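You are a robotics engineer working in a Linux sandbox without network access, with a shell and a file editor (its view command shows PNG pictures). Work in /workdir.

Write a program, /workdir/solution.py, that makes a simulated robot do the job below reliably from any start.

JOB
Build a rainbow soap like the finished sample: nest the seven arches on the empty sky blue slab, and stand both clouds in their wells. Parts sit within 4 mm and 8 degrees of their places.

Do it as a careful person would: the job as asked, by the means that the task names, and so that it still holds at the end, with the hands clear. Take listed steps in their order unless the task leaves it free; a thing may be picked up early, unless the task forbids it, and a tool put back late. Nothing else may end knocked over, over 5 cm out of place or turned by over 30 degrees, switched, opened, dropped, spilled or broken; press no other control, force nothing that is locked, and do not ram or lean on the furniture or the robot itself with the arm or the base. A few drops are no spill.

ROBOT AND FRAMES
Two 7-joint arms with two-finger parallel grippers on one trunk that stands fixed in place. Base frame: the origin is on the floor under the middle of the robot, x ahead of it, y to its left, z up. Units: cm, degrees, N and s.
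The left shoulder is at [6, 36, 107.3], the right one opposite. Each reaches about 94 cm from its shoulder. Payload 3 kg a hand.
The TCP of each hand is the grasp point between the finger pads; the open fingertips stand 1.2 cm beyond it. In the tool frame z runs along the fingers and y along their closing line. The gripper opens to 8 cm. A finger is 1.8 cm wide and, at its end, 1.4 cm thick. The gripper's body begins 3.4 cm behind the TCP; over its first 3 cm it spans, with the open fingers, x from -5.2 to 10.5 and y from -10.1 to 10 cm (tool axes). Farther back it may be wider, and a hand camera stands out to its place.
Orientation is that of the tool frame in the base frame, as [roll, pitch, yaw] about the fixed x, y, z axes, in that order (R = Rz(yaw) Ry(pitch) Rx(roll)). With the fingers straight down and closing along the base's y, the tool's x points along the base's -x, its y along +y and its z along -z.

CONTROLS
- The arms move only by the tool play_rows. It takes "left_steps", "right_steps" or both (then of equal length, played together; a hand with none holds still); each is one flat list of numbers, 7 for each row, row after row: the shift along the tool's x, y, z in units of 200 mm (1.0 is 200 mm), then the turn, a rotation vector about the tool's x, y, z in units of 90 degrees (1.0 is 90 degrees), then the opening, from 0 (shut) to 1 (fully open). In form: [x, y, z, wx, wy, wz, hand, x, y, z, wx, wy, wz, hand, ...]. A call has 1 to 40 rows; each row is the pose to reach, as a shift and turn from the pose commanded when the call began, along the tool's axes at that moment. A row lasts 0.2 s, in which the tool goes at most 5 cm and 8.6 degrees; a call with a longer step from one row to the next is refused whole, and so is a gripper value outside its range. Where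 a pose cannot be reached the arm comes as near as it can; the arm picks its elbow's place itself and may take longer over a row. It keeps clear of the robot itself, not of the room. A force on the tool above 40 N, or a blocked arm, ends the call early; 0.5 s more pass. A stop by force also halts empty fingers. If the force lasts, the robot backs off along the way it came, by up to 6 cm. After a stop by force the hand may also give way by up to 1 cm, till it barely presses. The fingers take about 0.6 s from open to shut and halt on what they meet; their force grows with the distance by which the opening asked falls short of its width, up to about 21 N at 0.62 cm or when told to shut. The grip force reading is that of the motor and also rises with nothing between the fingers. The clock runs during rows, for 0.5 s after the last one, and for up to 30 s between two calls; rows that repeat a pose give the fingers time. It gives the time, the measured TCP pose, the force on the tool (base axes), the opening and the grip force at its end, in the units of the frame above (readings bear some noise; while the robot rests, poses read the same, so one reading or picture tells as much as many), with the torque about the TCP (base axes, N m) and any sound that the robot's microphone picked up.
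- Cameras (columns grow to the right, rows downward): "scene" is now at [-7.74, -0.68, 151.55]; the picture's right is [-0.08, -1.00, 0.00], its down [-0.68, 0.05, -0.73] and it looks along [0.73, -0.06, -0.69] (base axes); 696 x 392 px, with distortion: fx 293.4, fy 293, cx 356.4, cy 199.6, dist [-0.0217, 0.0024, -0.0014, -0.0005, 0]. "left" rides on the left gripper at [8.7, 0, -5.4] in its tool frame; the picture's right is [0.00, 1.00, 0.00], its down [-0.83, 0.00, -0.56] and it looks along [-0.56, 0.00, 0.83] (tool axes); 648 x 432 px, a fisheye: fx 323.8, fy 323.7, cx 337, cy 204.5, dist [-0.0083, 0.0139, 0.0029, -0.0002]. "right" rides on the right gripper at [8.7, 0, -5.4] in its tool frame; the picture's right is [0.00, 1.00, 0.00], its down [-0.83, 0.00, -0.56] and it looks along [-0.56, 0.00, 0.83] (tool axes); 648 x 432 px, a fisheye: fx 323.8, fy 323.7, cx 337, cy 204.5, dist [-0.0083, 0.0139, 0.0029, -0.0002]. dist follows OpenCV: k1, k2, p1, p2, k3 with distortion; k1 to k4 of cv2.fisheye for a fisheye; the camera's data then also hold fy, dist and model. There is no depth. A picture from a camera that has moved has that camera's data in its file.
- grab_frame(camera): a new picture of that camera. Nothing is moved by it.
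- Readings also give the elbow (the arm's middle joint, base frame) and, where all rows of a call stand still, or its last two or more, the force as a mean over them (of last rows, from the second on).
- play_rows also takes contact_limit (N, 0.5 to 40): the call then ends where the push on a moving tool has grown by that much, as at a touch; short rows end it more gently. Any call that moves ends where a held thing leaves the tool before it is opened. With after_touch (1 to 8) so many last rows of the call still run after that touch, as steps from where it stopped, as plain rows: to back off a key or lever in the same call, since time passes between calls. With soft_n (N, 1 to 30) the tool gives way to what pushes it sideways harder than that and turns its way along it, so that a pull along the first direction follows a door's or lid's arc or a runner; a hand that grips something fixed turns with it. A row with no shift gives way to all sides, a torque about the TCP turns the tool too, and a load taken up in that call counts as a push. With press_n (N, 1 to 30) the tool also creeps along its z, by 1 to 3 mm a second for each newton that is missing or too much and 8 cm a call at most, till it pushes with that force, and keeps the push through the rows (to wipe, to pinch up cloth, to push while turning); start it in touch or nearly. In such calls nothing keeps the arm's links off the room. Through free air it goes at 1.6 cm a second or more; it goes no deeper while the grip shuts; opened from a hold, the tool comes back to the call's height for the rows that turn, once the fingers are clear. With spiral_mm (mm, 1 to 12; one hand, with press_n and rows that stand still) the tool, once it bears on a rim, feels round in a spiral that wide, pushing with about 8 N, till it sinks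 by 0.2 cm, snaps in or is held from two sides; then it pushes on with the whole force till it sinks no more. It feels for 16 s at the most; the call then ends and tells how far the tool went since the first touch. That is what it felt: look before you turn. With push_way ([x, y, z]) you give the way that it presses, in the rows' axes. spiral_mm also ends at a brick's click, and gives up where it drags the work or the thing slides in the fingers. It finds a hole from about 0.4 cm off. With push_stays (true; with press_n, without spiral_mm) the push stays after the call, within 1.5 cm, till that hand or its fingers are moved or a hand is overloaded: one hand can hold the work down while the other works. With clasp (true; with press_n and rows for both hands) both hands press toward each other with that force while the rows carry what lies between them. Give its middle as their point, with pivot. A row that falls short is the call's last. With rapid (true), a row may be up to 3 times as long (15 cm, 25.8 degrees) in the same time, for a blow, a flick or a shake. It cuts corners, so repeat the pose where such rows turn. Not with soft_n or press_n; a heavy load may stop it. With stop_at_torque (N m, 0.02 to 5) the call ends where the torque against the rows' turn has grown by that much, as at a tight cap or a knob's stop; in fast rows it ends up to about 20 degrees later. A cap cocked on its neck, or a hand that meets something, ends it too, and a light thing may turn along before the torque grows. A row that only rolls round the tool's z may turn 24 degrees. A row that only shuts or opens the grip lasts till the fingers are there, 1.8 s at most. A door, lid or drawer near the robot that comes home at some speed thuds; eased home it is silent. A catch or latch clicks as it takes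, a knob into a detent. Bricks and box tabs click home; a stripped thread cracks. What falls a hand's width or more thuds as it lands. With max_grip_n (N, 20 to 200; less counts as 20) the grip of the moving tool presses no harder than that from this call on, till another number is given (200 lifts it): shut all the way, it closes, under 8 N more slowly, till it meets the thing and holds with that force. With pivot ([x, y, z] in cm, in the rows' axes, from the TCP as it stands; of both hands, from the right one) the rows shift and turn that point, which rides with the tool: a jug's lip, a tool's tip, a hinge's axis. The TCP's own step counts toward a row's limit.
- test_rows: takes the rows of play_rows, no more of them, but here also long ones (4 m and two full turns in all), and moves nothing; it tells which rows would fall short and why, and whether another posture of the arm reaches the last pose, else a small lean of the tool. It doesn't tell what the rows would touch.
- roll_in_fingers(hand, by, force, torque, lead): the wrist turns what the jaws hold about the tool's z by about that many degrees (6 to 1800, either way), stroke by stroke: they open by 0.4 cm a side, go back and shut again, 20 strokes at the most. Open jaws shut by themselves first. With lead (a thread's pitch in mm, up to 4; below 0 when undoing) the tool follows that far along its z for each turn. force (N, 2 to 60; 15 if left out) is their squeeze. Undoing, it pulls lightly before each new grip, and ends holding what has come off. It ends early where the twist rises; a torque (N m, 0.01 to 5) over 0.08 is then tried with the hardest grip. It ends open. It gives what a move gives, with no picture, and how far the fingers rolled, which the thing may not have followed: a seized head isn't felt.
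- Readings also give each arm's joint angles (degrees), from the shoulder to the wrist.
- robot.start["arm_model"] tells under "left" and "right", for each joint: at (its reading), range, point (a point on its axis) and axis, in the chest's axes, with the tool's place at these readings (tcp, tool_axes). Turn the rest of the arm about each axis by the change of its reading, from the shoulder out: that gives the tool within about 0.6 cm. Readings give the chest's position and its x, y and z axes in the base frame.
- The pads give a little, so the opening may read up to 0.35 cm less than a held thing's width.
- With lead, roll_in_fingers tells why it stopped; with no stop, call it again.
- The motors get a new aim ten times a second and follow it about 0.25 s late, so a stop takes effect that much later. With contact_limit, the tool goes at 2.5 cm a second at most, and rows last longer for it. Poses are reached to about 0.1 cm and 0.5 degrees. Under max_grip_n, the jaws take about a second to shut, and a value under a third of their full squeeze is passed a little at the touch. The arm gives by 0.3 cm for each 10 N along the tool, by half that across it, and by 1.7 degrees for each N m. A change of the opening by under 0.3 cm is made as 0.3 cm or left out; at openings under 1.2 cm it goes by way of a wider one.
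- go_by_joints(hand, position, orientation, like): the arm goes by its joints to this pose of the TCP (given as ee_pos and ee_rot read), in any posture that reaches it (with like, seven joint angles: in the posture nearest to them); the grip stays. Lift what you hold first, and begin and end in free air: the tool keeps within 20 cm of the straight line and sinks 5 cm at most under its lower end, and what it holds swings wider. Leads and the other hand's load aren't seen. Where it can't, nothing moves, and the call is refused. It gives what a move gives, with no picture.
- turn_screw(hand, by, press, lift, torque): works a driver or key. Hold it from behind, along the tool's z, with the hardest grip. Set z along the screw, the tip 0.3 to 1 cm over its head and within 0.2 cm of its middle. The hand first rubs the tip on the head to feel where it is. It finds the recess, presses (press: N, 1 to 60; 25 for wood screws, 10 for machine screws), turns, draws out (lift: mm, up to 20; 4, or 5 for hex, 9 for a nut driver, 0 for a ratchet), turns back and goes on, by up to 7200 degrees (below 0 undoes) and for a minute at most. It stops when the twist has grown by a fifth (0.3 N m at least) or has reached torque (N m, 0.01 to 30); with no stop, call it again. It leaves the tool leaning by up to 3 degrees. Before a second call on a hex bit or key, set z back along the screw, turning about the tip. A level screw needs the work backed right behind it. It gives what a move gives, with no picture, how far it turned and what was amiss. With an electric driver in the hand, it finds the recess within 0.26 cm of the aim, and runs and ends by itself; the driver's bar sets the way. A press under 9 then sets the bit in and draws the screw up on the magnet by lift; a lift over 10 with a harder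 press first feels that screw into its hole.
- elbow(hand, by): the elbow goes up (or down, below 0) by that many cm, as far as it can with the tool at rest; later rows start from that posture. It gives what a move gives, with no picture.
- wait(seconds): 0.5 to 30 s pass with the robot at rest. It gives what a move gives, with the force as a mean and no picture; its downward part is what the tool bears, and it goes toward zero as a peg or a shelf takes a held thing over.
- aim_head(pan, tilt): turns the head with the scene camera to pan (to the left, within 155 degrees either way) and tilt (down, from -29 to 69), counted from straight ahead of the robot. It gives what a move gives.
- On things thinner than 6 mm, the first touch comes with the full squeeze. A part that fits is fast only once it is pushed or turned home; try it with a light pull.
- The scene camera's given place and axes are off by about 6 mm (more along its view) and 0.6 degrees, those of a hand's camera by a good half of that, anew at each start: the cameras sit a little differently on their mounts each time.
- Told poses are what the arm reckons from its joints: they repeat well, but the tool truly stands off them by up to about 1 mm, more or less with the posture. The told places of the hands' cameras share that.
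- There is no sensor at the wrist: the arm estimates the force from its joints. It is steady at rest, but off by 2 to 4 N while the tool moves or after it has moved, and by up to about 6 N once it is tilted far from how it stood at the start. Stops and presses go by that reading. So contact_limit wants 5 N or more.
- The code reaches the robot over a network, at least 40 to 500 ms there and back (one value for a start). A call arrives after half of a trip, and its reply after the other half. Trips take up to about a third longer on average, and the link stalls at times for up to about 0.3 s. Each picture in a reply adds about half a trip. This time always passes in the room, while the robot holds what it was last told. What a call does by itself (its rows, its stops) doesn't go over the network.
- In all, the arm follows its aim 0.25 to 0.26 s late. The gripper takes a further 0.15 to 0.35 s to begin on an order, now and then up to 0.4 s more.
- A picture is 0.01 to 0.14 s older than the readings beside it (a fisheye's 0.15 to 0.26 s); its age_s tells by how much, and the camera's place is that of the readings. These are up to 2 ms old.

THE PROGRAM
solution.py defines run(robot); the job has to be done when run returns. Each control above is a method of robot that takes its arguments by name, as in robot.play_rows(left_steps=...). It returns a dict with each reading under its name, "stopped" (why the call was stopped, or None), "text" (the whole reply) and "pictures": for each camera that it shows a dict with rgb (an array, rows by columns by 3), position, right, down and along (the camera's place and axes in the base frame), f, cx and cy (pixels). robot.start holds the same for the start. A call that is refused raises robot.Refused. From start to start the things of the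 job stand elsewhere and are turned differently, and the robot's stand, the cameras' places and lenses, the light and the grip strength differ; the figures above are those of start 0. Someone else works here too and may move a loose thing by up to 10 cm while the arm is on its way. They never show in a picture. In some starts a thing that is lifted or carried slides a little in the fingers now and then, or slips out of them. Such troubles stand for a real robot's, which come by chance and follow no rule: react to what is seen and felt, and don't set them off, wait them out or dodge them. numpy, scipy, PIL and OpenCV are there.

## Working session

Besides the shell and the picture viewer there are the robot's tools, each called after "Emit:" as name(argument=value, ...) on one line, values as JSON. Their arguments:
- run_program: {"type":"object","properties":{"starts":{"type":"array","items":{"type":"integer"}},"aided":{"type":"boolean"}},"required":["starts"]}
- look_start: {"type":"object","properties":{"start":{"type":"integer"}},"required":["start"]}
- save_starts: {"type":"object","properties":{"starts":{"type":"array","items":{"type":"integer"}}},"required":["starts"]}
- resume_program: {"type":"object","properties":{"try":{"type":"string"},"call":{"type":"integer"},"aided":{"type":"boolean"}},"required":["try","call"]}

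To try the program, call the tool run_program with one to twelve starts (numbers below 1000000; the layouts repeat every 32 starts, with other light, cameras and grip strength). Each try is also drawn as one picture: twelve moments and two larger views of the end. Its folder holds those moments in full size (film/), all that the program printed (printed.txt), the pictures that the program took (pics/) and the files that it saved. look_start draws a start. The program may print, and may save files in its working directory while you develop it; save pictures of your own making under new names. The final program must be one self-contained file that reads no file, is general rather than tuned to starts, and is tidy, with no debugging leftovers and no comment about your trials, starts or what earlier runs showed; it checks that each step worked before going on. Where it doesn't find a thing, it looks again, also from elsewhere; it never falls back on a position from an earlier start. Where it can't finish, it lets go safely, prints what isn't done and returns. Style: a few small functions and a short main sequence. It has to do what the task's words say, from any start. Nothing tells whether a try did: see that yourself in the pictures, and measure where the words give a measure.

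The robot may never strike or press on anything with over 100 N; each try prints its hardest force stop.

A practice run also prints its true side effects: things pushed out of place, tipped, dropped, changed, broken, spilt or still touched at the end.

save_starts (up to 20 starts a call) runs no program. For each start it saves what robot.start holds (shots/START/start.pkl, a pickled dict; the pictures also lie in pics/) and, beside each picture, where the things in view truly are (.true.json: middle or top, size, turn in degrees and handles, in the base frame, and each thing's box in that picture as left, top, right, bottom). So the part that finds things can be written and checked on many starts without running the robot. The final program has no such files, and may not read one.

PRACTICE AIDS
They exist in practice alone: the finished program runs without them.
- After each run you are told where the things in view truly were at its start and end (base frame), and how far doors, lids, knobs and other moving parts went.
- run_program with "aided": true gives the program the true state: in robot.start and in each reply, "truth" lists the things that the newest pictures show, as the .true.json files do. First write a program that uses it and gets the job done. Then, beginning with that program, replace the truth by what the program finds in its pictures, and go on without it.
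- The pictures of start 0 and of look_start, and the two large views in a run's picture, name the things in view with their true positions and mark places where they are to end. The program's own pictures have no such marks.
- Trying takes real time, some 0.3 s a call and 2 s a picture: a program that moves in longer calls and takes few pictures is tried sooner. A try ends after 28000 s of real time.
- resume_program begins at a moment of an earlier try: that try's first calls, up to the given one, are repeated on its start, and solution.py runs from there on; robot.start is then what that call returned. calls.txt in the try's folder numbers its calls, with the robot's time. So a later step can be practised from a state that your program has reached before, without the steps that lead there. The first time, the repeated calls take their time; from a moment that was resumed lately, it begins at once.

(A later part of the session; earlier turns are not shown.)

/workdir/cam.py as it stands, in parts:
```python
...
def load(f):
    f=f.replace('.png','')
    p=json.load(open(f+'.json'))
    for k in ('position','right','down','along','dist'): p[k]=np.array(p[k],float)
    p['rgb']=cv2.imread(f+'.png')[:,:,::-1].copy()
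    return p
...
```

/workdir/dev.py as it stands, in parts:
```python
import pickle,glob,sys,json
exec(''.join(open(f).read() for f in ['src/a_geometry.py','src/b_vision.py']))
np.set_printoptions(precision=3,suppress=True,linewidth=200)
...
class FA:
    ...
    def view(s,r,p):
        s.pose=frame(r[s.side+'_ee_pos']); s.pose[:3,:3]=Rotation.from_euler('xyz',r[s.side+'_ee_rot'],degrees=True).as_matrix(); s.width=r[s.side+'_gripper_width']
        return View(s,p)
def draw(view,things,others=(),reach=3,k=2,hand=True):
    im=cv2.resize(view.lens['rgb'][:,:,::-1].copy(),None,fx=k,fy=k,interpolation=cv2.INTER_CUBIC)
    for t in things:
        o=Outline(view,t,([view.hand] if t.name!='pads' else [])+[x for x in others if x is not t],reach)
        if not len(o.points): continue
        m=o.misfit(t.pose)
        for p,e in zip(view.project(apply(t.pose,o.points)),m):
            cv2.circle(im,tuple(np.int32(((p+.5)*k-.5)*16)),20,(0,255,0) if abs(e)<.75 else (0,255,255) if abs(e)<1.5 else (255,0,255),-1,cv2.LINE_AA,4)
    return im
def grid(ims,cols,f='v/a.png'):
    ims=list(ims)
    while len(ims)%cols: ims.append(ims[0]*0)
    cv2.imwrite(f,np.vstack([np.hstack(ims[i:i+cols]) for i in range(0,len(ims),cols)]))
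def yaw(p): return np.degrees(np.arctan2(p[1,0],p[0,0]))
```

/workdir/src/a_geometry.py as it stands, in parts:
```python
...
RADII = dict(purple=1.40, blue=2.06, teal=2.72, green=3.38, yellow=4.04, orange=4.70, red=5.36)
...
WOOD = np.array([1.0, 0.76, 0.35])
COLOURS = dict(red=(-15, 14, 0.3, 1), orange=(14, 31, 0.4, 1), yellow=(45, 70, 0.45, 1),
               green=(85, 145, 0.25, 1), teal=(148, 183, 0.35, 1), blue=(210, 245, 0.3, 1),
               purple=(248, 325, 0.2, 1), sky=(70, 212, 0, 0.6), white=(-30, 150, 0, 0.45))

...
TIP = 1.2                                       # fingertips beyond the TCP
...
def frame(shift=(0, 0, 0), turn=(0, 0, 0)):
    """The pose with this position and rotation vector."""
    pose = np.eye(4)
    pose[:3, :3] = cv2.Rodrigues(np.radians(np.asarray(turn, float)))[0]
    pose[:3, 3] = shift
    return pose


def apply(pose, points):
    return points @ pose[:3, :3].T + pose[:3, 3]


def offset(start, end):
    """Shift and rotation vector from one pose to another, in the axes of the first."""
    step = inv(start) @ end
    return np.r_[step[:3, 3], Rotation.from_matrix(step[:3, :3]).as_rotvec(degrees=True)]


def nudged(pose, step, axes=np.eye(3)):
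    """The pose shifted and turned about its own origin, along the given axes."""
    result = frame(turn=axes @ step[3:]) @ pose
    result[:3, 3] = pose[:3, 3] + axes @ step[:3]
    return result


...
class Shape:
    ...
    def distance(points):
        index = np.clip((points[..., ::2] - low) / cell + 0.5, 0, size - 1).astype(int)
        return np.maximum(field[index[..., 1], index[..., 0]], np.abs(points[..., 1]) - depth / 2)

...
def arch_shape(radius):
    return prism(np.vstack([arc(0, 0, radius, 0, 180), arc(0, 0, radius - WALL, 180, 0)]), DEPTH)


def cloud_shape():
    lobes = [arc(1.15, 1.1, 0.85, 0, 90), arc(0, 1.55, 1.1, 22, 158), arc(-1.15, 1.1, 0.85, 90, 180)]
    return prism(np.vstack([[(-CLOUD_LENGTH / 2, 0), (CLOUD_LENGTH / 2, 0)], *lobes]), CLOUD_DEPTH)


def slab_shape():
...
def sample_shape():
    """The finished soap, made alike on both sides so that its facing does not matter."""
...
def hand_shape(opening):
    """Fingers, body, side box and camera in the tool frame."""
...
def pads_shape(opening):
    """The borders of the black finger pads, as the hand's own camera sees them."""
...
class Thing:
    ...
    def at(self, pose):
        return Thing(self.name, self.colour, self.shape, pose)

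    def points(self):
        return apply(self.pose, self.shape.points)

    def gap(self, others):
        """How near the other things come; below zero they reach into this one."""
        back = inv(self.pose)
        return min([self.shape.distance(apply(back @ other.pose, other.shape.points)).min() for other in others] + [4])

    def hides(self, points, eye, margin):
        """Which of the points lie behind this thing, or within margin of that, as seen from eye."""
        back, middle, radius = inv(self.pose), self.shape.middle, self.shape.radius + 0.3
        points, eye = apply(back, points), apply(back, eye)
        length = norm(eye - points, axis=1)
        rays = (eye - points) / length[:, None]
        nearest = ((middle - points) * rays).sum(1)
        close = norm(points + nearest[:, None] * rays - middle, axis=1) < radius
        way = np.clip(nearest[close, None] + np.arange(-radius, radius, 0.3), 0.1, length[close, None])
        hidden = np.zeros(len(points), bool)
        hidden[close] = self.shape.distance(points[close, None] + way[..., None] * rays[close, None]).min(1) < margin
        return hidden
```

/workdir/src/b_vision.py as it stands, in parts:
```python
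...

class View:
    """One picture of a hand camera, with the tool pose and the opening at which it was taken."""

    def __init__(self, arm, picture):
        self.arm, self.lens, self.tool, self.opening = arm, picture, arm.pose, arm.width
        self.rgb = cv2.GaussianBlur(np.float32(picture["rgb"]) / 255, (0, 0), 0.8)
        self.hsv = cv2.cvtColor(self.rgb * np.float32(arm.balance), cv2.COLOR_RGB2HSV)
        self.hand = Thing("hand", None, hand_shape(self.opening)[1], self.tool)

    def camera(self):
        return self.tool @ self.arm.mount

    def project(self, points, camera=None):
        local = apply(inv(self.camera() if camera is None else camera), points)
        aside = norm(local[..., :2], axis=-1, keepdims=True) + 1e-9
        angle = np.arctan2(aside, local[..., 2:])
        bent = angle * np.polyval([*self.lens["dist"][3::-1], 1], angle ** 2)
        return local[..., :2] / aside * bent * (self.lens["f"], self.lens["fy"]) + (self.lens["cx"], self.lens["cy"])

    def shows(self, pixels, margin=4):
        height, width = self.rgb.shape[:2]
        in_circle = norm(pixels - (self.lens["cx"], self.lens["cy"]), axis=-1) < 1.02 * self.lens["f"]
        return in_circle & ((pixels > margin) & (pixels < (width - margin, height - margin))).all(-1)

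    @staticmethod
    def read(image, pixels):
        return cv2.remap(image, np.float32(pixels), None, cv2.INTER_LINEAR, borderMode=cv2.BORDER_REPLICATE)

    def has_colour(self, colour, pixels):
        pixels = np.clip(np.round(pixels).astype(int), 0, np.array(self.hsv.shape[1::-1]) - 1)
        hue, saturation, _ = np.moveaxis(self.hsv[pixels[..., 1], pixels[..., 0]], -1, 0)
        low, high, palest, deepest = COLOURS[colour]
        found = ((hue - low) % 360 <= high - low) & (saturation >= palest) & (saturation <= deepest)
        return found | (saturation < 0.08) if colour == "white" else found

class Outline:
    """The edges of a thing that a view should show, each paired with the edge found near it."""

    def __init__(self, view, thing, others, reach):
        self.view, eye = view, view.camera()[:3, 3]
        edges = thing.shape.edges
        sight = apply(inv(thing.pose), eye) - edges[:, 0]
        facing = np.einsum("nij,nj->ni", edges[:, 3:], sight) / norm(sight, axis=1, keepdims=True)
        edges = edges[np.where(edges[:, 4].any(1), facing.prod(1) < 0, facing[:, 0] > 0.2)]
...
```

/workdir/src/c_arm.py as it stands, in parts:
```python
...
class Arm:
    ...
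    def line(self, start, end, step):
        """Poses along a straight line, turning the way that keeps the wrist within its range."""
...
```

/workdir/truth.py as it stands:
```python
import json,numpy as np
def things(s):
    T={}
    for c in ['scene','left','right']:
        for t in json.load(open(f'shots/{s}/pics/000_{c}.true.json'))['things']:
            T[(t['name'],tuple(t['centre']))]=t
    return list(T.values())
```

Emit:
run_program(starts=[0], aided=true)

```text
start 0: the program ran to its end; ended at 4 s after 4 calls; force stops 0; side effects: none; picture: runs/009_start0/film.png
truly, at the start (base frame, cm): sky blue soap slab middle [79.5, -0.8, 77.1], turned -93.0 degrees; purple soap arch middle [75.7, -13.8, 76.7], turned 26.0 degrees; blue soap arch middle [70.8, 7.3, 77.0], turned 107.0 degrees; teal soap arch middle [69.4, -22.1, 77.4], turned -88.0 degrees; green soap arch middle [64.7, 6.3, 77.7], turned -86.0 degrees; yellow soap arch middle [62.9, -23.7, 78.0], turned 67.0 degrees; orange soap arch middle [63.7, -7.5, 78.4], turned -92.0 degrees; red soap arch middle [66.2, 20.5, 78.7], turned -111.0 degrees; soap cloud middle [72.0, -5.2, 77.3], turned 177.0 degrees; soap cloud middle [80.4, -17.8, 77.3], turned 88.0 degrees; sample sign middle [72.9, 17.7, 77.1], turned -92.0 degrees; finished rainbow soap middle [80.2, 15.4, 79.4], turned -86.0 degrees
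truly, at the end (base frame, cm): sky blue soap slab middle [79.5, -0.8, 77.1], turned -93.0 degrees; purple soap arch middle [75.7, -13.8, 76.7], turned 26.0 degrees; blue soap arch middle [70.8, 7.3, 77.0], turned 107.0 degrees; teal soap arch middle [69.4, -22.1, 77.4], turned -88.0 degrees; green soap arch middle [64.7, 6.3, 77.7], turned -86.0 degrees; yellow soap arch middle [62.9, -23.7, 78.0], turned 67.0 degrees; orange soap arch middle [63.7, -7.5, 78.4], turned -92.0 degrees; red soap arch middle [66.2, 20.5, 78.7], turned -111.0 degrees; soap cloud middle [72.0, -5.2, 77.3], turned 177.0 degrees; soap cloud middle [80.4, -17.8, 77.3], turned 88.0 degrees; sample sign middle [72.9, 17.7, 77.1], turned -92.0 degrees; finished rainbow soap middle [80.2, 15.4, 79.4], turned -86.0 degrees; soap base cube middle [88.9, -16.0, 77.8], turned 5.0 degrees; soap base cube middle [90.0, -11.1, 77.8], turned -28.0 degrees; soap base cube middle [92.9, -15.3, 77.8], turned 33.0 degrees; soap cube tub middle [94.5, -13.0, 78.2], turned 3.0 degrees
left 4.399283819476082 True [-0.   -0.06 -0.02 -0.07 -0.1  -0.1 ]
right 4.3854866939224735 True [-0.03  0.05  0.03 -0.03  0.    0.1 ]
```

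```bash
cd /workdir && python3 - <<'E'
s=open('src/b_vision.py').read()
old=s[s.index("class View:"):s.index("    def camera(self):")]
new='''class View:
    """One picture of a hand camera, with the tool pose and the opening at which it was taken."""

    def __init__(self, arm, picture):
        self.arm, self.lens, self.tool, self.opening = arm, picture, arm.pose, arm.width
        self.rgb = cv2.GaussianBlur(np.float32(picture["rgb"]) / 255, (0, 0), 0.8)
        self.hand = Thing("hand", None, hand_shape(self.opening)[1], self.tool)

'''
s=s.replace(old,new)
old=s[s.index("    @staticmethod\n    def read"):s.index("class Outline:")]
new='''    def read(self, pixels):
        """The colours at a table of pixels."""
        return cv2.remap(self.rgb, np.float32(pixels), None, cv2.INTER_LINEAR, borderMode=cv2.BORDER_REPLICATE)

    def sees(self, points, others=()):
        """Which of the points lie in the picture and clear of the hand and the other things."""
        seen = self.shows(self.project(points))
        for other in (self.hand, *others):
            seen[seen] = ~other.hides(points[seen], self.camera()[:3, 3], 0.12)
        return seen

    def has_colour(self, colour, pixels):
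        balanced = self.read(pixels) * np.float32(self.arm.balance)
        hue, saturation, _ = cv2.split(cv2.cvtColor(balanced, cv2.COLOR_RGB2HSV))
        low, high, palest, deepest = COLOURS[colour]
        found = ((hue - low) % 360 <= high - low) & (saturation >= palest) & (saturation <= deepest)
        return found | (saturation < 0.08) if colour == "white" else found


'''
s=s.replace(old,new)
open('src/b_vision.py','w').write(s)
E
cat > t.py <<'E'
from dev import *
# colour of the table in hand cameras, and plane sweep
for st in range(22):
    S=pickle.load(open(f'shots/{st}/start.pkl','rb'))
    V=[FA(s).view(S,S['pictures'][s]) for s in ('left','right')]
    out=[]
    G=np.stack(np.meshgrid(np.arange(50,90,.5),np.arange(-25,25,.5),[0],indexing='ij'),-1)[:,:,0]
    sc=[]
    hs=np.arange(60,95,.5)
    for h in hs:
        a,b=(v.read(v.project(G+h*Z)) for v in V)
        a,b=(x/x.sum(2,keepdims=True) for x in (a+.02,b+.02))
        a,b=(x-np.median(x,(0,1)) for x in (a,b))
        sc.append(np.minimum(norm(a-b,axis=2),.1).mean())
    for v in V:
        c=v.read(v.project(G+76*Z)).reshape(-1,3); m=np.median(c/c.sum(1,keepdims=True),0); out.append((m/m[0]).round(3))
    print(st,hs[np.argmin(sc)],out)
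E
python3 t.py
```

```text
0 77.5 [array([1.   , 0.745, 0.343], dtype=float32), array([1.   , 0.75 , 0.349], dtype=float32)]
1 76.0 [array([1.   , 0.794, 0.427], dtype=float32), array([1.   , 0.807, 0.391], dtype=float32)]
2 77.0 [array([1.   , 0.758, 0.357], dtype=float32), array([1.   , 0.753, 0.336], dtype=float32)]
3 77.0 [array([1.   , 0.761, 0.358], dtype=float32), array([1.   , 0.739, 0.324], dtype=float32)]
4 76.0 [array([1.   , 0.777, 0.361], dtype=float32), array([1.   , 0.74 , 0.317], dtype=float32)]
5 78.0 [array([1.   , 0.773, 0.375], dtype=float32), array([1.   , 0.795, 0.363], dtype=float32)]
6 77.0 [array([1.   , 0.747, 0.358], dtype=float32), array([1.   , 0.747, 0.349], dtype=float32)]
7 77.0 [array([1.   , 0.741, 0.338], dtype=float32), array([1.   , 0.747, 0.353], dtype=float32)]
8 76.5 [array([1.   , 0.775, 0.342], dtype=float32), array([1.   , 0.737, 0.298], dtype=float32)]
9 76.0 [array([1.   , 0.748, 0.332], dtype=float32), array([1.   , 0.757, 0.365], dtype=float32)]
10 77.0 [array([1.   , 0.76 , 0.354], dtype=float32), array([1.   , 0.691, 0.3  ], dtype=float32)]
11 77.5 [array([1.   , 0.731, 0.336], dtype=float32), array([1.   , 0.67 , 0.271], dtype=float32)]
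12 77.0 [array([1.   , 0.729, 0.33 ], dtype=float32), array([1.   , 0.774, 0.35 ], dtype=float32)]
13 77.5 [array([1.   , 0.697, 0.322], dtype=float32), array([1.   , 0.717, 0.329], dtype=float32)]
14 76.5 [array([1.   , 0.734, 0.317], dtype=float32), array([1.   , 0.708, 0.292], dtype=float32)]
15 76.5 [array([1.   , 0.785, 0.369], dtype=float32), array([1.   , 0.792, 0.348], dtype=float32)]
16 77.0 [array([1.   , 0.789, 0.386], dtype=float32), array([1.   , 0.758, 0.332], dtype=float32)]
17 76.5 [array([1.   , 0.713, 0.309], dtype=float32), array([1.   , 0.726, 0.304], dtype=float32)]
18 77.0 [array([1.   , 0.78 , 0.333], dtype=float32), array([1.   , 0.736, 0.296], dtype=float32)]
19 77.5 [array([1.   , 0.726, 0.33 ], dtype=float32), array([1.   , 0.722, 0.319], dtype=float32)]
20 77.0 [array([1.   , 0.772, 0.403], dtype=float32), array([1.   , 0.741, 0.316], dtype=float32)]
21 62.0 [array([1.   , 0.747, 0.363], dtype=float32), array([1.   , 0.783, 0.401], dtype=float32)]
```

```bash
cd /workdir && python3 - <<'E'
s=open('src/b_vision.py').read()
old=s[s.index("class Outline:"):]
new='''class Outline:
    """The edges of a thing that a view should show, each paired with the edge found near it."""

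    def __init__(self, view, thing, others, reach):
        self.view, edges = view, thing.shape.edges
        eye = view.camera()[:3, 3]
        sight = apply(inv(thing.pose), eye) - edges[:, 0]
        facing = np.einsum("nij,nj->ni", edges[:, 3:], sight) / norm(sight, axis=1, keepdims=True)
        edges = edges[np.where(edges[:, 4].any(1), facing.prod(1) < 0, facing[:, 0] > 0.2)]
        edges = edges[~thing.hides(apply(thing.pose, edges[:, 0]), eye, -0.06)]
        self.whole = len(edges)
        if thing.colour:
            edges = edges[view.sees(apply(thing.pose, edges[:, 0]), others)]
        self.count, self.points, self.sure = len(edges), edges[:, 0], np.zeros(0, bool)
        self.normals = self.targets = np.zeros((0, 2))
        self.reach = max(2.5, round(reach * view.lens["f"] / norm(sight, axis=1).mean()))
        if self.count:
            self.search(thing, edges)

    def search(self, thing, edges):
        """Look along each edge's normal for a step in colour, best one from the thing's own."""
        pixels, ahead, inner = (self.view.project(apply(thing.pose, edges[:, 0] + step))
                                for step in (0, 0.02 * edges[:, 1], 0.02 * edges[:, 2]))
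        normals = (ahead - pixels)[:, ::-1] * (1, -1)
        normals *= np.sign(((pixels - inner) * normals).sum(1, keepdims=True))
        normals /= norm(normals, axis=1, keepdims=True) + 1e-9
        way = np.arange(-self.reach - 2.5, self.reach + 2.6, 0.5)
        probes = pixels[:, None] + way[:, None] * normals[:, None]
        colours, dark = self.view.read(probes), ~edges[:, 4].any(1, keepdims=True)
        change = colours[:, 2:] - colours[:, :-2]
        strength = np.where(dark, change.sum(2) / 3 ** 0.5, norm(change, axis=2))
        own = self.view.has_colour(thing.colour or "white", probes)
        sure = dark | (own[:, :-10] & ~own[:, 10:])
        peaks = (strength[:, 4:-4] >= strength[:, 3:-5]) & (strength[:, 4:-4] > strength[:, 5:-3])
        score = peaks * strength[:, 4:-4] * np.exp(-0.5 * (way[5:-5] / self.reach) ** 2) * np.where(sure, 1, 0.2)
        best, rows = score.argmax(1), np.arange(len(edges))
        before, peak, after = (strength[rows, best + k] for k in (3, 4, 5))
        where = way[best + 5] + 0.25 * (after - before) / np.maximum(2 * peak - before - after, 1e-6)
        found = score[rows, best] > 0.01
        self.points, self.normals, self.sure = self.points[found], normals[found], sure[rows, best][found]
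        self.targets = (pixels + where[:, None] * normals)[found]

    def misfit(self, pose, camera=None):
        """How far the edges, with the thing at this pose, stand outside those found; 3 is the reach."""
        pixels = self.view.project(apply(pose, self.points), camera)
        return ((pixels - self.targets) * self.normals).sum(1) * 3 / self.reach


def solve(misfit, prior, freedom):
    """Robust least squares for a small step; freedom is the spread allowed about the prior."""
    freedom = np.asarray(freedom, float)
    free, step = np.flatnonzero(freedom), np.zeros(len(freedom))
    errors, stiffness = misfit(step), freedom[free] ** -2
    slopes = np.array([misfit(0.01 * unit) - errors for unit in np.eye(len(step))[free]]).T / 0.01
    for _ in range(5):
        weighted = slopes.T / (1 + (errors + slopes @ step[free]) ** 2)
        step[free] = np.linalg.solve(weighted @ slopes + np.diag(stiffness), stiffness * prior[free] - weighted @ errors)
    return step


def fit(thing, views, others=(), freedom=ON_TABLE, reaches=(0.8, 0.4, 0.2, 0.1, 0), axes=np.eye(3)):
    """Fit the thing's outline to the views. Gives the share of its edges that agree, and the pose."""
    pose, total = thing.pose, np.zeros(6)
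    for reach in reaches:
        outlines = [Outline(view, thing.at(pose), others, reach) for view in views]
        step = solve(lambda s: np.hstack([line.misfit(nudged(pose, s, axes)) for line in outlines]), -total, freedom)
        pose, total = nudged(pose, step, axes), total + step
    agreeing = sum((line.sure & (np.abs(line.misfit(pose)) < 1.8)).sum() for line in outlines)
    return agreeing / max(sum(line.count for line in outlines), 0.3 * outlines[0].whole), pose


def best_of(fits):
    return max(fits, key=lambda result: result[0], default=(0, None))


def find_pads(view):
    """A first camera mount: the shift that puts the pads' borders on steps from dark to light."""
    edges, mount = pads_shape(view.opening).edges, view.arm.mount
    shifts = np.array(list(product(np.arange(-1, 1.01, 0.1), repeat=3)))
    outer, inner = (view.read(view.project(edges[:, 0] + depth * edges[:, 2] - shifts[:, None], mount)).mean(2) + 0.05
                    for depth in (-0.15, 0.15))
    view.arm.mount = frame(shifts[np.clip(np.log(outer / inner), -0.5, 0.5).mean(1).argmax()]) @ mount


def calibrate(views, slab=None, others=()):
    """Refine an arm's camera mount from its finger pads and, if given, from the slab."""
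    arm, total = views[0].arm, np.zeros(12)
    freedom = (0.3,) * 3 + (0.1,) * 3 + ((1, 1, 1, 0, 0, 5) if slab else (0,) * 6)
    for reach in (0.2, 0.1, 0, 0):
        pads = [Outline(view, Thing("pads", None, pads_shape(view.opening), view.tool), [], reach) for view in views]
        slabs = [Outline(view, slab, others, 2 * reach) for view in views if slab]

        def misfit(step):
            mount = nudged(arm.mount, step[:6])
            return np.hstack([line.misfit(np.eye(4), mount) for line in pads]
                             + [line.misfit(nudged(slab.pose, step[6:]), line.view.tool @ mount) for line in slabs])

        step = solve(misfit, -total, freedom)
        arm.mount, total = nudged(arm.mount, step[:6]), total + step
        if slab:
            slab.pose = nudged(slab.pose, step[6:])
    return np.mean(np.abs(misfit(np.zeros(12))) < 1.8)


def colour_map(view, colour, height):
    """Where the view shows this colour on the level GRID at that height, and where it shows anything."""
    pixels = view.project(GRID + height * Z)
    shown = view.shows(pixels) & ~view.masked(pixels)
    return view.has_colour(colour, pixels) & shown, shown


def find_level(views):
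    """The height at which two views agree best on where the soap's colours lie."""
    def agreement(height):
        maps = np.array([[colour_map(view, colour, height)[0] for colour in (*RADII, "sky")] for view in views])
        return (maps.all(0).sum((1, 2)) / (maps.any(0).sum((1, 2)) + 1)).sum()

    rough = max(np.arange(55, 96, 2), key=agreement)
    return max(rough + np.arange(-1.5, 2, 0.5), key=agreement)


def seeds(thing, views, table):
    """Spots on the table that show a patch of the thing's colour and size, the likeliest first."""
    found, shown = np.sum([colour_map(view, thing.colour, table + thing.shape.middle[2]) for view in views], 0)
    share, size = found / np.maximum(shown, 1), 0.4 * thing.shape.radius / CELL
    blobs = gaussian_filter(share, size) - gaussian_filter(share, 2 * size)
    peaks = (blobs == maximum_filter(blobs, 2 * size)) & (blobs > 0.06)
    return GRID[peaks][np.argsort(-blobs[peaks])] + table * Z


def find(thing, views, others, table, freedom=ON_TABLE):
    """Search the views for the thing, wherever the others are not. Gives quality and pose."""
    fits = []
    for spot in [spot for spot in seeds(thing, views, table) if thing.at(frame(spot)).clear_of(others)][:8]:
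        near = sorted(views, key=lambda view: norm(view.camera()[:3, 3] - spot) + 99 * ~view.sees(spot[None] + Z)[0])[:2]
        starts = [thing.at(frame(spot, yaw * Z)) for yaw in range(0, 180, 30)]
        _, pose = best_of(fit(start, near, others, freedom, (1.5, 0.8, 0.4)) for start in starts)
        fits.append(fit(thing.at(pose), near, others, freedom))
        if fits[-1][0] > 0.8:
            break
    return best_of(result for result in fits if thing.at(result[1]).gap(others) > -0.5)
'''
s=s.replace(old,new)
s=s.replace('''class View:''','''CELL = 0.4
GRID = np.stack(np.meshgrid(np.arange(35, 115, CELL), np.arange(-60, 60, CELL), 0, indexing="ij"), -1)[:, :, 0]
ON_TABLE = (2, 2, 0, 0, 0, 30)                  # how freely a fit may shift and turn a thing


class View:''',1)
s=s.replace('''    def read(self, pixels):''','''    def masked(self, pixels):
        """Which of the pixels lie level with the fingers, or beyond them."""
        return pixels[..., 1] > self.project(np.array([1, 0, TIP]), self.arm.mount)[1]

    def read(self, pixels):''',1)
open('src/b_vision.py','w').write(s)
s=open('src/a_geometry.py').read()
s=s.replace('''    def hides(self''','''    def clear_of(self, others):
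        """Whether this thing's middle lies beside the others, not on or in them."""
        return all(other.shape.distance(apply(inv(other.pose), self.pose[:3, 3] + 0.5 * Z)) > 0.3 for other in others)

    def hides(self''',1)
open('src/a_geometry.py','w').write(s)
s=open('dev.py').read()
s=s.replace("o=Outline(view,t,([view.hand] if t.name!='pads' else [])+[x for x in others if x is not t],reach)","o=Outline(view,t,[x for x in others if x is not t],reach)").replace("reach=3","reach=0.1").replace("m=o.misfit(t.pose)","m=o.misfit(t.pose)*o.reach/3")
open('dev.py','w').write(s)
E
cat > t.py <<'E'
from dev import *
import time
from truth import things
def setup(st):
    S=pickle.load(open(f'shots/{st}/start.pkl','rb'))
    V=[FA(s).view(S,S['pictures'][s]) for s in ('left','right')]
    q=[]
    for v in V:
        find_pads(v); q.append(calibrate([v]))
        c=v.rgb[40:280,100:550].reshape(-1,3)+.01; m=np.median(c/c.sum(1,keepdims=True),0); v.arm.balance=WOOD/m*m[0]
    return V,q
if __name__=='__main__':
  for st in eval(sys.argv[1]):
    t0=time.time(); V,q=setup(st); lv=find_level(V); t1=time.time()
    T=things(st); known=[]; out=[]
    todo=[Thing('slab','sky',slab_shape()),Thing('finished','sky',sample_shape())]+[Thing(c,c,arch_shape(r)) for c,r in list(RADII.items())[::-1]]+[Thing('cloud','white',cloud_shape()) for _ in 'ab']
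    for t in todo:
        qq,t.pose=find(t,V,known,76)
        if t.pose is None: out.append(f'{t.name} NONE'); continue
        known.append(t)
        c=min([x for x in T if t.name+' soap' in x['name'] and 'sky' not in x['name'] or t.colour in('sky','white') and t.name in x['name']] or [dict(centre=[0,0,0],yaw=0)],key=lambda x:norm(x['centre'][:2]-t.pose[:2,3]))
        e=norm(c['centre'][:2]-t.pose[:2,3]); a=(yaw(t.pose)-c['yaw']+90)%180-90
        out.append(f'{t.name[:3]} {qq:.2f}'+(f' BAD({e:.1f},{a:.0f})' if e>.7 or abs(a)>6 else ''))
    print(st,np.round(q,2),lv,f'{t1-t0:.0f}s {time.time()-t1:.0f}s',' '.join(out),flush=True)
E
OMP_NUM_THREADS=1 python3 t.py "range(0,11)" > o1.txt 2>&1 & OMP_NUM_THREADS=1 python3 t.py "range(11,22)" > o2.txt 2>&1; wait; cat o1.txt o2.txt
```

```text
0 [0.98 1.  ] 77.5 4s 13s sla 0.45 fin 0.25 BAD(2.2,-1) red 0.63 BAD(16.8,14) ora 0.52 yel 0.32 gre 0.59 tea 0.29 blu 0.35 pur 0.35 clo 0.48 clo 0.56
1 [1. 1.] 77.5 4s 12s sla 0.63 fin 0.25 BAD(3.1,2) red 0.59 ora 0.65 yel 0.26 gre 0.70 tea 0.29 blu 0.27 pur 0.42 clo 0.62 clo 0.37 BAD(8.5,2)
2 [1.   0.99] 77.0 4s 15s sla 0.56 fin 0.05 BAD(4.0,-9) red 0.51 ora 0.67 yel 0.21 BAD(2.0,14) gre 0.61 tea 0.20 blu 0.43 pur 0.31 clo 0.82 clo 0.77
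3 [1. 1.] 78.0 4s 14s sla 0.48 fin 0.08 BAD(3.5,3) red 0.94 BAD(20.0,4) ora 0.65 yel 0.30 gre 0.65 tea 0.37 blu 0.57 pur 0.42 clo 0.51 BAD(0.3,8) clo 0.50
4 [1. 1.] 77.0 4s 13s sla 0.56 fin 0.16 BAD(3.5,-10) red 0.56 BAD(18.4,-6) ora 0.72 yel 0.36 gre 0.62 tea 0.27 blu 0.34 pur 0.43 clo 0.51 clo 0.47
5 [0.99 0.9 ] 77.5 4s 13s sla 0.54 fin 0.31 BAD(1.7,0) red 0.59 BAD(21.3,2) ora 0.65 yel 0.22 BAD(1.6,12) gre 0.66 tea 0.38 blu 0.34 pur 0.37 clo 0.66 BAD(50.7,50) clo 0.50
6 [1.   0.96] 77.5 4s 14s sla 0.52 fin 0.19 BAD(2.8,-0) red 0.53 BAD(16.2,-4) ora 0.43 yel 0.30 gre 0.49 tea 0.17 blu 0.23 pur 0.31 BAD(0.8,48) clo 0.60 BAD(21.7,82) clo 0.39 BAD(0.1,-11)
7 [1. 1.] 77.5 4s 15s sla 0.45 BAD(1.1,6) fin 0.59 BAD(85.4,-89) red 0.58 ora 0.58 yel 0.26 gre 0.54 tea 0.09 blu 0.18 pur 0.15 clo 0.47 clo 0.43 BAD(17.5,11)
8 [1.   0.95] 77.5 4s 14s sla 0.51 fin 0.16 BAD(4.1,1) red 0.54 ora 0.63 yel 0.31 gre 0.59 tea 0.22 blu 0.28 pur 0.28 clo 0.50 clo 0.48
9 [0.97 1.  ] 77.5 4s 16s sla 0.67 fin 0.20 BAD(82.2,-31) red 0.63 ora 0.75 yel 0.25 BAD(39.3,-29) gre 0.66 teal NONE blue NONE purple NONE clo 0.52 BAD(16.3,-68) clo 0.45 BAD(43.7,10)
10 [0.98 1.  ] 77.0 4s 14s sla 0.55 fin 0.13 BAD(5.1,-57) red 0.56 BAD(19.9,-3) ora 0.45 yel 0.39 gre 0.52 tea 0.17 blu 0.32 BAD(0.6,11) pur 0.35 BAD(1.0,46) clo 0.54 clo 0.53 BAD(39.0,72)
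11 [1. 1.] 77.0 4s 11s sla 0.60 fin 0.19 BAD(4.1,-1) red 0.60 BAD(20.9,-29) ora 0.82 yel 0.64 gre 0.66 tea 0.51 blu 0.67 pur 0.59 clo 0.80 clo 0.72
12 [1. 1.] 77.5 4s 14s sla 0.61 fin 0.33 BAD(1.3,0) red 0.67 BAD(16.4,-39) ora 0.70 yel 0.14 BAD(1.8,10) gre 0.75 tea 0.20 blu 0.32 pur 0.28 BAD(1.3,-50) clo 0.40 BAD(56.4,-1) clo 0.27 BAD(19.4,-89)
13 [0.96 0.99] 78.0 4s 13s sla 0.47 fin 0.19 BAD(82.2,-84) red 0.53 ora 0.73 yel 0.25 gre 0.72 tea 0.20 blu 0.28 pur 0.23 clo 0.66 clo 0.63
14 [1. 1.] 77.0 4s 15s sla 0.64 fin 0.20 BAD(4.3,1) red 0.59 ora 0.77 yel 0.69 gre 0.70 tea 0.75 blu 0.65 pur 0.78 clo 0.74 clo 0.88
15 [1. 1.] 77.0 4s 12s sla 0.39 fin 0.04 BAD(3.4,-82) red 0.76 ora 0.70 yel 0.39 gre 0.58 tea 0.24 blu 0.53 pur 0.23 clo 0.49 BAD(32.9,32) clo 0.40 BAD(12.5,-11)
16 [1. 1.] 78.0 4s 14s sla 0.32 fin 0.18 BAD(3.6,-4) red 0.57 BAD(18.1,-17) ora 0.62 yel 0.45 gre 0.52 tea 0.23 blu 0.19 pur 0.47 BAD(0.3,6) clo 0.47 BAD(0.2,11) clo 0.47
17 [0.92 1.  ] 78.0 4s 14s sla 0.46 fin 0.20 BAD(3.1,1) red 0.76 BAD(0.9,1) ora 0.43 yel 0.36 BAD(1.0,-4) gre 0.46 BAD(0.9,3) tea 0.49 BAD(1.1,-0) blu 0.54 BAD(0.8,8) pur 0.47 BAD(1.2,-1) clo 0.60 BAD(28.7,-88) clo 0.59 BAD(34.8,-27)
18 [1.   0.94] 77.0 4s 12s sla 0.57 fin 0.22 BAD(3.5,-3) red 0.85 ora 0.71 yel 0.13 BAD(2.2,-6) gre 0.75 tea 0.33 blu 0.42 pur 0.47 clo 0.47 BAD(85.9,-34) clo 0.43 BAD(37.8,12)
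19 [1.   0.99] 78.0 4s 13s sla 0.62 fin 0.26 BAD(2.6,0) red 0.62 BAD(15.8,24) ora 0.75 yel 0.39 gre 0.66 tea 0.31 blu 0.37 pur 0.39 clo 0.52 BAD(27.7,-5) clo 0.51
20 [1. 1.] 77.5 4s 14s sla 0.61 fin 0.20 BAD(4.4,1) red 0.51 ora 0.67 yel 0.24 gre 0.54 tea 0.31 blu 0.39 pur 0.21 BAD(1.2,53) clo 0.49 clo 0.28 BAD(12.6,-30)
21 [1.   0.99] 77.0 4s 16s sla 0.41 BAD(1.5,9) fin 0.10 BAD(3.2,9) red 0.52 ora 0.71 yel 0.28 gre 0.49 tea 0.01 BAD(1.8,72) blu 0.22 pur 0.05 BAD(0.3,10) clo 0.64 BAD(23.2,85) clo 0.38 BAD(0.5,-67)
```

```bash
cd /workdir && cat > t2.py <<'E'
from t import *
st=2
V,q=setup(st); T=things(st); K=[]
for t in T:
    n=t['name']; c=np.array(t['centre']); c[2]=76
    if 'arch' in n: K.append(Thing(n,n.split()[0],arch_shape(RADII[n.split()[0]]),frame(c,t['yaw']*Z)))
    elif 'cloud' in n: K.append(Thing(n,'white',cloud_shape(),frame(c,t['yaw']*Z)))
    elif 'slab' in n: K.append(Thing(n,'sky',slab_shape(),frame(c,t['yaw']*Z)))
    elif 'finished' in n: K.append(Thing(n,'sky',sample_shape(),frame(c,t['yaw']*Z)))
ims=[]
pal=dict(red=(0,0,255),orange=(0,128,255),yellow=(0,255,255),green=(0,255,0),teal=(160,160,0),blue=(255,0,0),purple=(200,0,160),sky=(255,220,160),white=(255,255,255))
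for v in V:
    im=draw(v,K,K,k=2,reach=0)[60:560,200:1100] if v is V[1] else draw(v,K,K,k=2,reach=0)[60:560,100:1000]
    px=np.stack(np.meshgrid(np.arange(648),np.arange(432)),-1); m=np.zeros((432,648,3),np.uint8)
    for c in pal: m[v.has_colour(c,px)]=pal[c]
    m=cv2.resize(m,None,fx=2,fy=2,interpolation=0); m=m[60:560,200:1100] if v is V[1] else m[60:560,100:1000]
    ims+=[im,m]
grid(ims,2)
E
python3 t2.py
```

```text
(no output)
```

View /workdir/v/a.png

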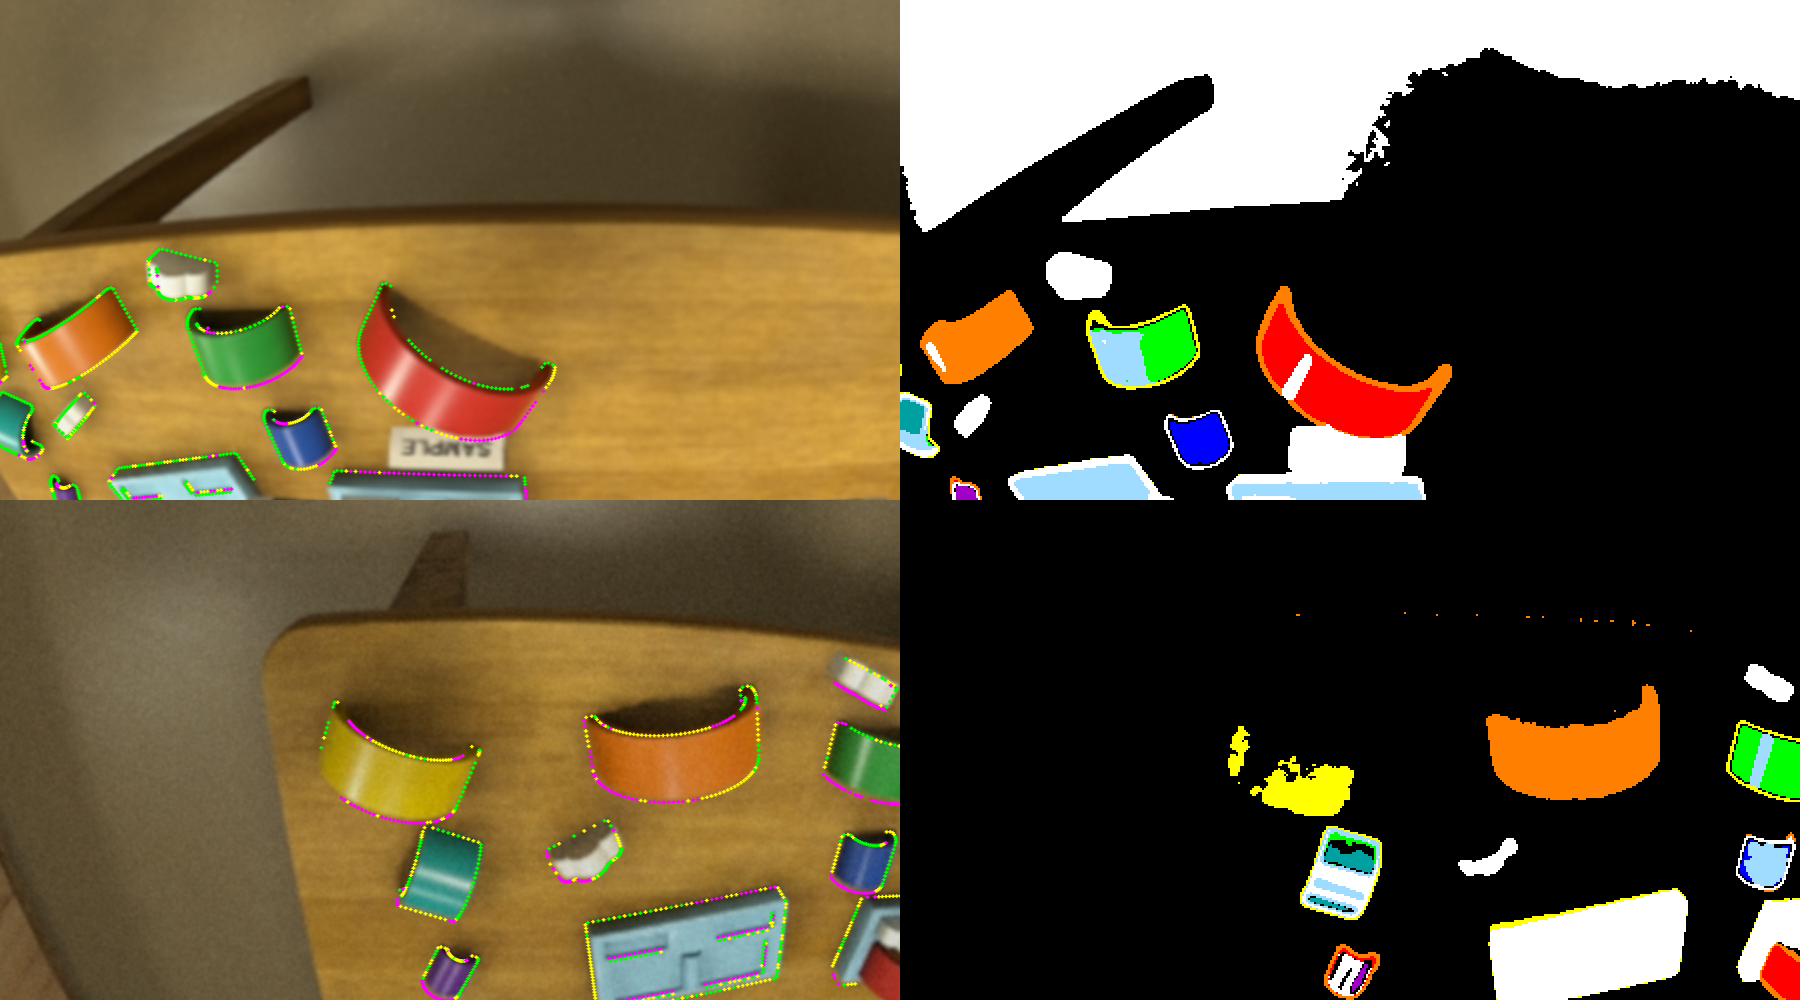

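```bash
cd /workdir && python3 - <<'E'
s=open('src/b_vision.py').read()
s=s.replace("sure = dark | (own[:, :-10] & ~own[:, 10:])","sure = dark | (maximum_filter(own, (1, 5))[:, :-10] & maximum_filter(~own, (1, 5))[:, 10:])")
s=s.replace('''def colour_map(''','''def balance_white(view):
    """Set the arm's colour gains so that the table top comes out as WOOD."""
    pixels = view.project(GRID + (view.tool[2, 3] - 30) * Z)
    wooden = view.read(pixels)[view.has_colour("wooden", pixels) & view.shows(pixels)] + 0.01
    if len(wooden):
        view.arm.balance = WOOD / np.median(wooden / wooden[:, :1], 0)


def colour_map(''')
open('src/b_vision.py','w').write(s)
s=open('src/a_geometry.py').read()
s=s.replace("white=(-30, 150, 0, 0.45))","white=(-30, 150, 0, 0.47),\n               wooden=(28, 50, 0.5, 0.85), wood=(32, 44, 0.55, 0.85))")
open('src/a_geometry.py','w').write(s)
s=open('t.py').read()
s=s.replace("        c=v.rgb[40:280,100:550].reshape(-1,3)+.01; m=np.median(c/c.sum(1,keepdims=True),0); v.arm.balance=WOOD/m*m[0]\n","        balance_white(v)\n")
open('t.py','w').write(s)
E
OMP_NUM_THREADS=1 python3 t.py "range(0,11)" > o1.txt 2>&1 & OMP_NUM_THREADS=1 python3 t.py "range(11,22)" > o2.txt 2>&1; wait; cat o1.txt o2.txt
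```

```text
0 [0.98 1.  ] 76.5 4s 15s sla 0.51 fin 0.31 BAD(2.2,-1) red 0.73 ora 0.65 yel 0.49 gre 0.67 tea 0.54 blu 0.60 pur 0.60 clo 0.74 clo 0.70 BAD(0.1,-14)
1 [1. 1.] 76.5 4s 10s sla 0.75 fin 0.27 BAD(3.1,2) red 0.66 ora 0.80 yel 0.68 gre 0.78 tea 0.57 blu 0.55 pur 0.82 clo 0.93 clo 0.86
2 [1.   0.99] 77.0 4s 12s sla 0.70 fin 0.10 BAD(4.0,-8) red 0.65 ora 0.71 yel 0.45 gre 0.66 tea 0.66 blu 0.63 pur 0.67 clo 0.98 clo 0.90
3 [1. 1.] 77.5 4s 11s sla 0.56 fin 0.08 BAD(4.0,-44) red 0.86 BAD(20.0,4) ora 0.69 yel 0.50 gre 0.71 tea 0.58 blu 0.66 pur 0.68 clo 0.81 clo 0.93 BAD(7.0,-29)
4 [1. 1.] 77.0 4s 9s sla 0.66 fin 0.23 BAD(4.2,-1) red 0.59 BAD(18.4,-6) ora 0.78 yel 0.68 gre 0.63 tea 0.51 blu 0.76 pur 0.94 clo 0.88 clo 0.87
5 [0.99 0.9 ] 76.5 4s 10s sla 0.67 fin 0.23 BAD(2.8,-7) red 0.63 ora 0.79 yel 0.57 gre 0.75 tea 0.79 blu 0.77 pur 0.78 clo 0.96 clo 0.86
6 [1.   0.96] 77.0 4s 15s sla 0.64 fin 0.23 BAD(2.8,0) red 0.49 ora 0.56 yel 0.46 gre 0.52 tea 0.64 blu 0.47 pur 0.59 clo 0.70 BAD(0.1,-9) clo 0.69 BAD(0.3,-12)
7 [1. 1.] 77.0 4s 11s sla 0.71 fin 0.13 BAD(83.4,-9) red 0.66 ora 0.72 yel 0.52 gre 0.65 teal NONE blu 0.58 pur 0.67 clo 0.89 clo 0.77 BAD(14.5,-82)
8 [1.   0.95] 76.5 4s 12s sla 0.57 fin 0.17 BAD(4.1,1) red 0.60 BAD(18.4,-66) ora 0.73 yel 0.63 gre 0.70 tea 0.62 blu 0.60 pur 0.70 clo 0.94 clo 0.91
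9 [0.97 1.  ] 76.5 4s 7s sla 0.81 fin 0.16 BAD(83.5,-59) red 0.69 ora 0.80 yel 0.74 gre 0.84 tea 0.95 blu 0.90 pur 0.79 clo 0.93 clo 0.90
10 [0.98 1.  ] 76.5 4s 14s sla 0.64 fin 0.14 BAD(5.1,-57) red 0.61 BAD(19.9,-3) ora 0.58 yel 0.54 gre 0.53 tea 0.63 blu 0.52 pur 0.75 clo 0.88 BAD(15.7,53) clo 0.66
11 [1. 1.] 77.0 4s 10s sla 0.66 fin 0.17 BAD(4.1,-1) red 0.65 BAD(20.9,-29) ora 0.84 yel 0.73 gre 0.71 tea 0.64 blu 0.77 pur 0.80 clo 0.88 clo 0.91
12 [1. 1.] 76.5 4s 12s sla 0.69 fin 0.24 BAD(2.7,1) red 0.77 ora 0.78 yel 0.60 gre 0.81 tea 0.47 blu 0.74 pur 0.56 clo 0.82 clo 0.79
13 [0.96 0.99] 77.0 4s 11s sla 0.67 fin 0.20 BAD(82.2,-84) red 0.57 ora 0.77 yel 0.51 gre 0.84 tea 0.51 blu 0.62 pur 0.64 clo 0.92 clo 0.95
14 [1. 1.] 77.0 4s 11s sla 0.71 fin 0.21 BAD(4.3,2) red 0.65 ora 0.78 yel 0.74 gre 0.78 tea 0.81 blu 0.76 pur 0.87 clo 0.80 clo 0.93
15 [1. 1.] 77.0 4s 14s sla 0.48 fin 0.31 BAD(1.9,-1) red 0.87 ora 0.72 yel 0.75 gre 0.66 tea 0.54 blu 0.64 pur 0.64 clo 0.59 clo 0.58 BAD(37.9,-68)
16 [1. 1.] 78.0 4s 16s sla 0.43 fin 0.16 BAD(3.6,-4) red 0.60 BAD(18.1,-17) ora 0.63 yel 0.64 gre 0.56 tea 0.55 blu 0.61 pur 0.64 BAD(0.4,6) clo 0.71 BAD(0.2,11) clo 0.66
17 [0.92 1.  ] 78.0 4s 14s sla 0.51 fin 0.16 BAD(4.7,2) red 0.81 BAD(0.9,1) ora 0.45 yel 0.37 BAD(1.0,-4) gre 0.49 BAD(1.0,2) tea 0.53 BAD(1.1,0) blu 0.60 BAD(0.8,8) pur 0.48 BAD(1.2,-1) clo 0.72 BAD(34.7,-23) clo 0.60 BAD(28.8,-89)
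18 [1.   0.94] 76.5 4s 9s sla 0.66 fin 0.23 BAD(3.5,-3) red 0.86 ora 0.75 yel 0.73 gre 0.85 tea 0.63 blu 0.77 pur 0.82 clo 0.91 clo 0.64 BAD(50.2,44)
19 [1.   0.99] 77.0 4s 8s sla 0.73 fin 0.28 BAD(2.5,1) red 0.75 ora 0.84 yel 0.86 gre 0.75 tea 0.77 blu 0.71 pur 0.87 clo 0.91 clo 0.85
20 [1. 1.] 77.0 4s 10s sla 0.69 fin 0.20 BAD(4.4,1) red 0.53 ora 0.69 yel 0.52 gre 0.58 tea 0.81 blu 0.63 pur 0.65 clo 0.86 clo 0.94
21 [1.   0.99] 76.5 4s 13s sla 0.57 fin 0.16 BAD(3.3,9) red 0.60 ora 0.76 yel 0.57 gre 0.61 tea 0.46 blu 0.57 pur 0.49 BAD(0.3,12) clo 0.85 clo 0.75 BAD(0.3,-7)
```

```bash
cd /workdir && cat > t2.py <<'E'
from t import *
O=[];ims=[]
for st in range(22):
    V,q=setup(st)
    for v,qq in zip(V,q):
        o=offset(NOM,v.arm.mount); O.append(np.r_[v.arm.mount[:3,3]-NOM[:3,3],o[3:]])
        if qq<.95 or np.abs(o[3:]).max()>.7: print(st,v.arm.side,qq,O[-1]); ims.append(draw(v,[Thing('pads',None,pads_shape(v.opening),v.tool)],k=2,reach=0)[520:800,260:1100])
print(np.mean(O,0),np.std(O,0),np.abs(O).max(0))
grid(ims[:6],2)
E
python3 t2.py
```

```text
5 right 0.9027777777777778 [ 0.039 -0.243  0.307  0.014 -0.017 -0.021]
8 right 0.9452054794520548 [ 0.27   0.151 -0.148 -0.009  0.005 -0.029]
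17 left 0.9245283018867925 [ 0.791 -0.681 -0.321  0.026  0.041  0.062]
18 right 0.9428571428571428 [ 0.241 -0.107 -0.135 -0.002  0.013  0.046]
[ 0.085  0.038 -0.041  0.001  0.006  0.001] [0.277 0.242 0.304 0.012 0.057 0.13 ] [0.791 0.681 0.691 0.026 0.135 0.302]
```

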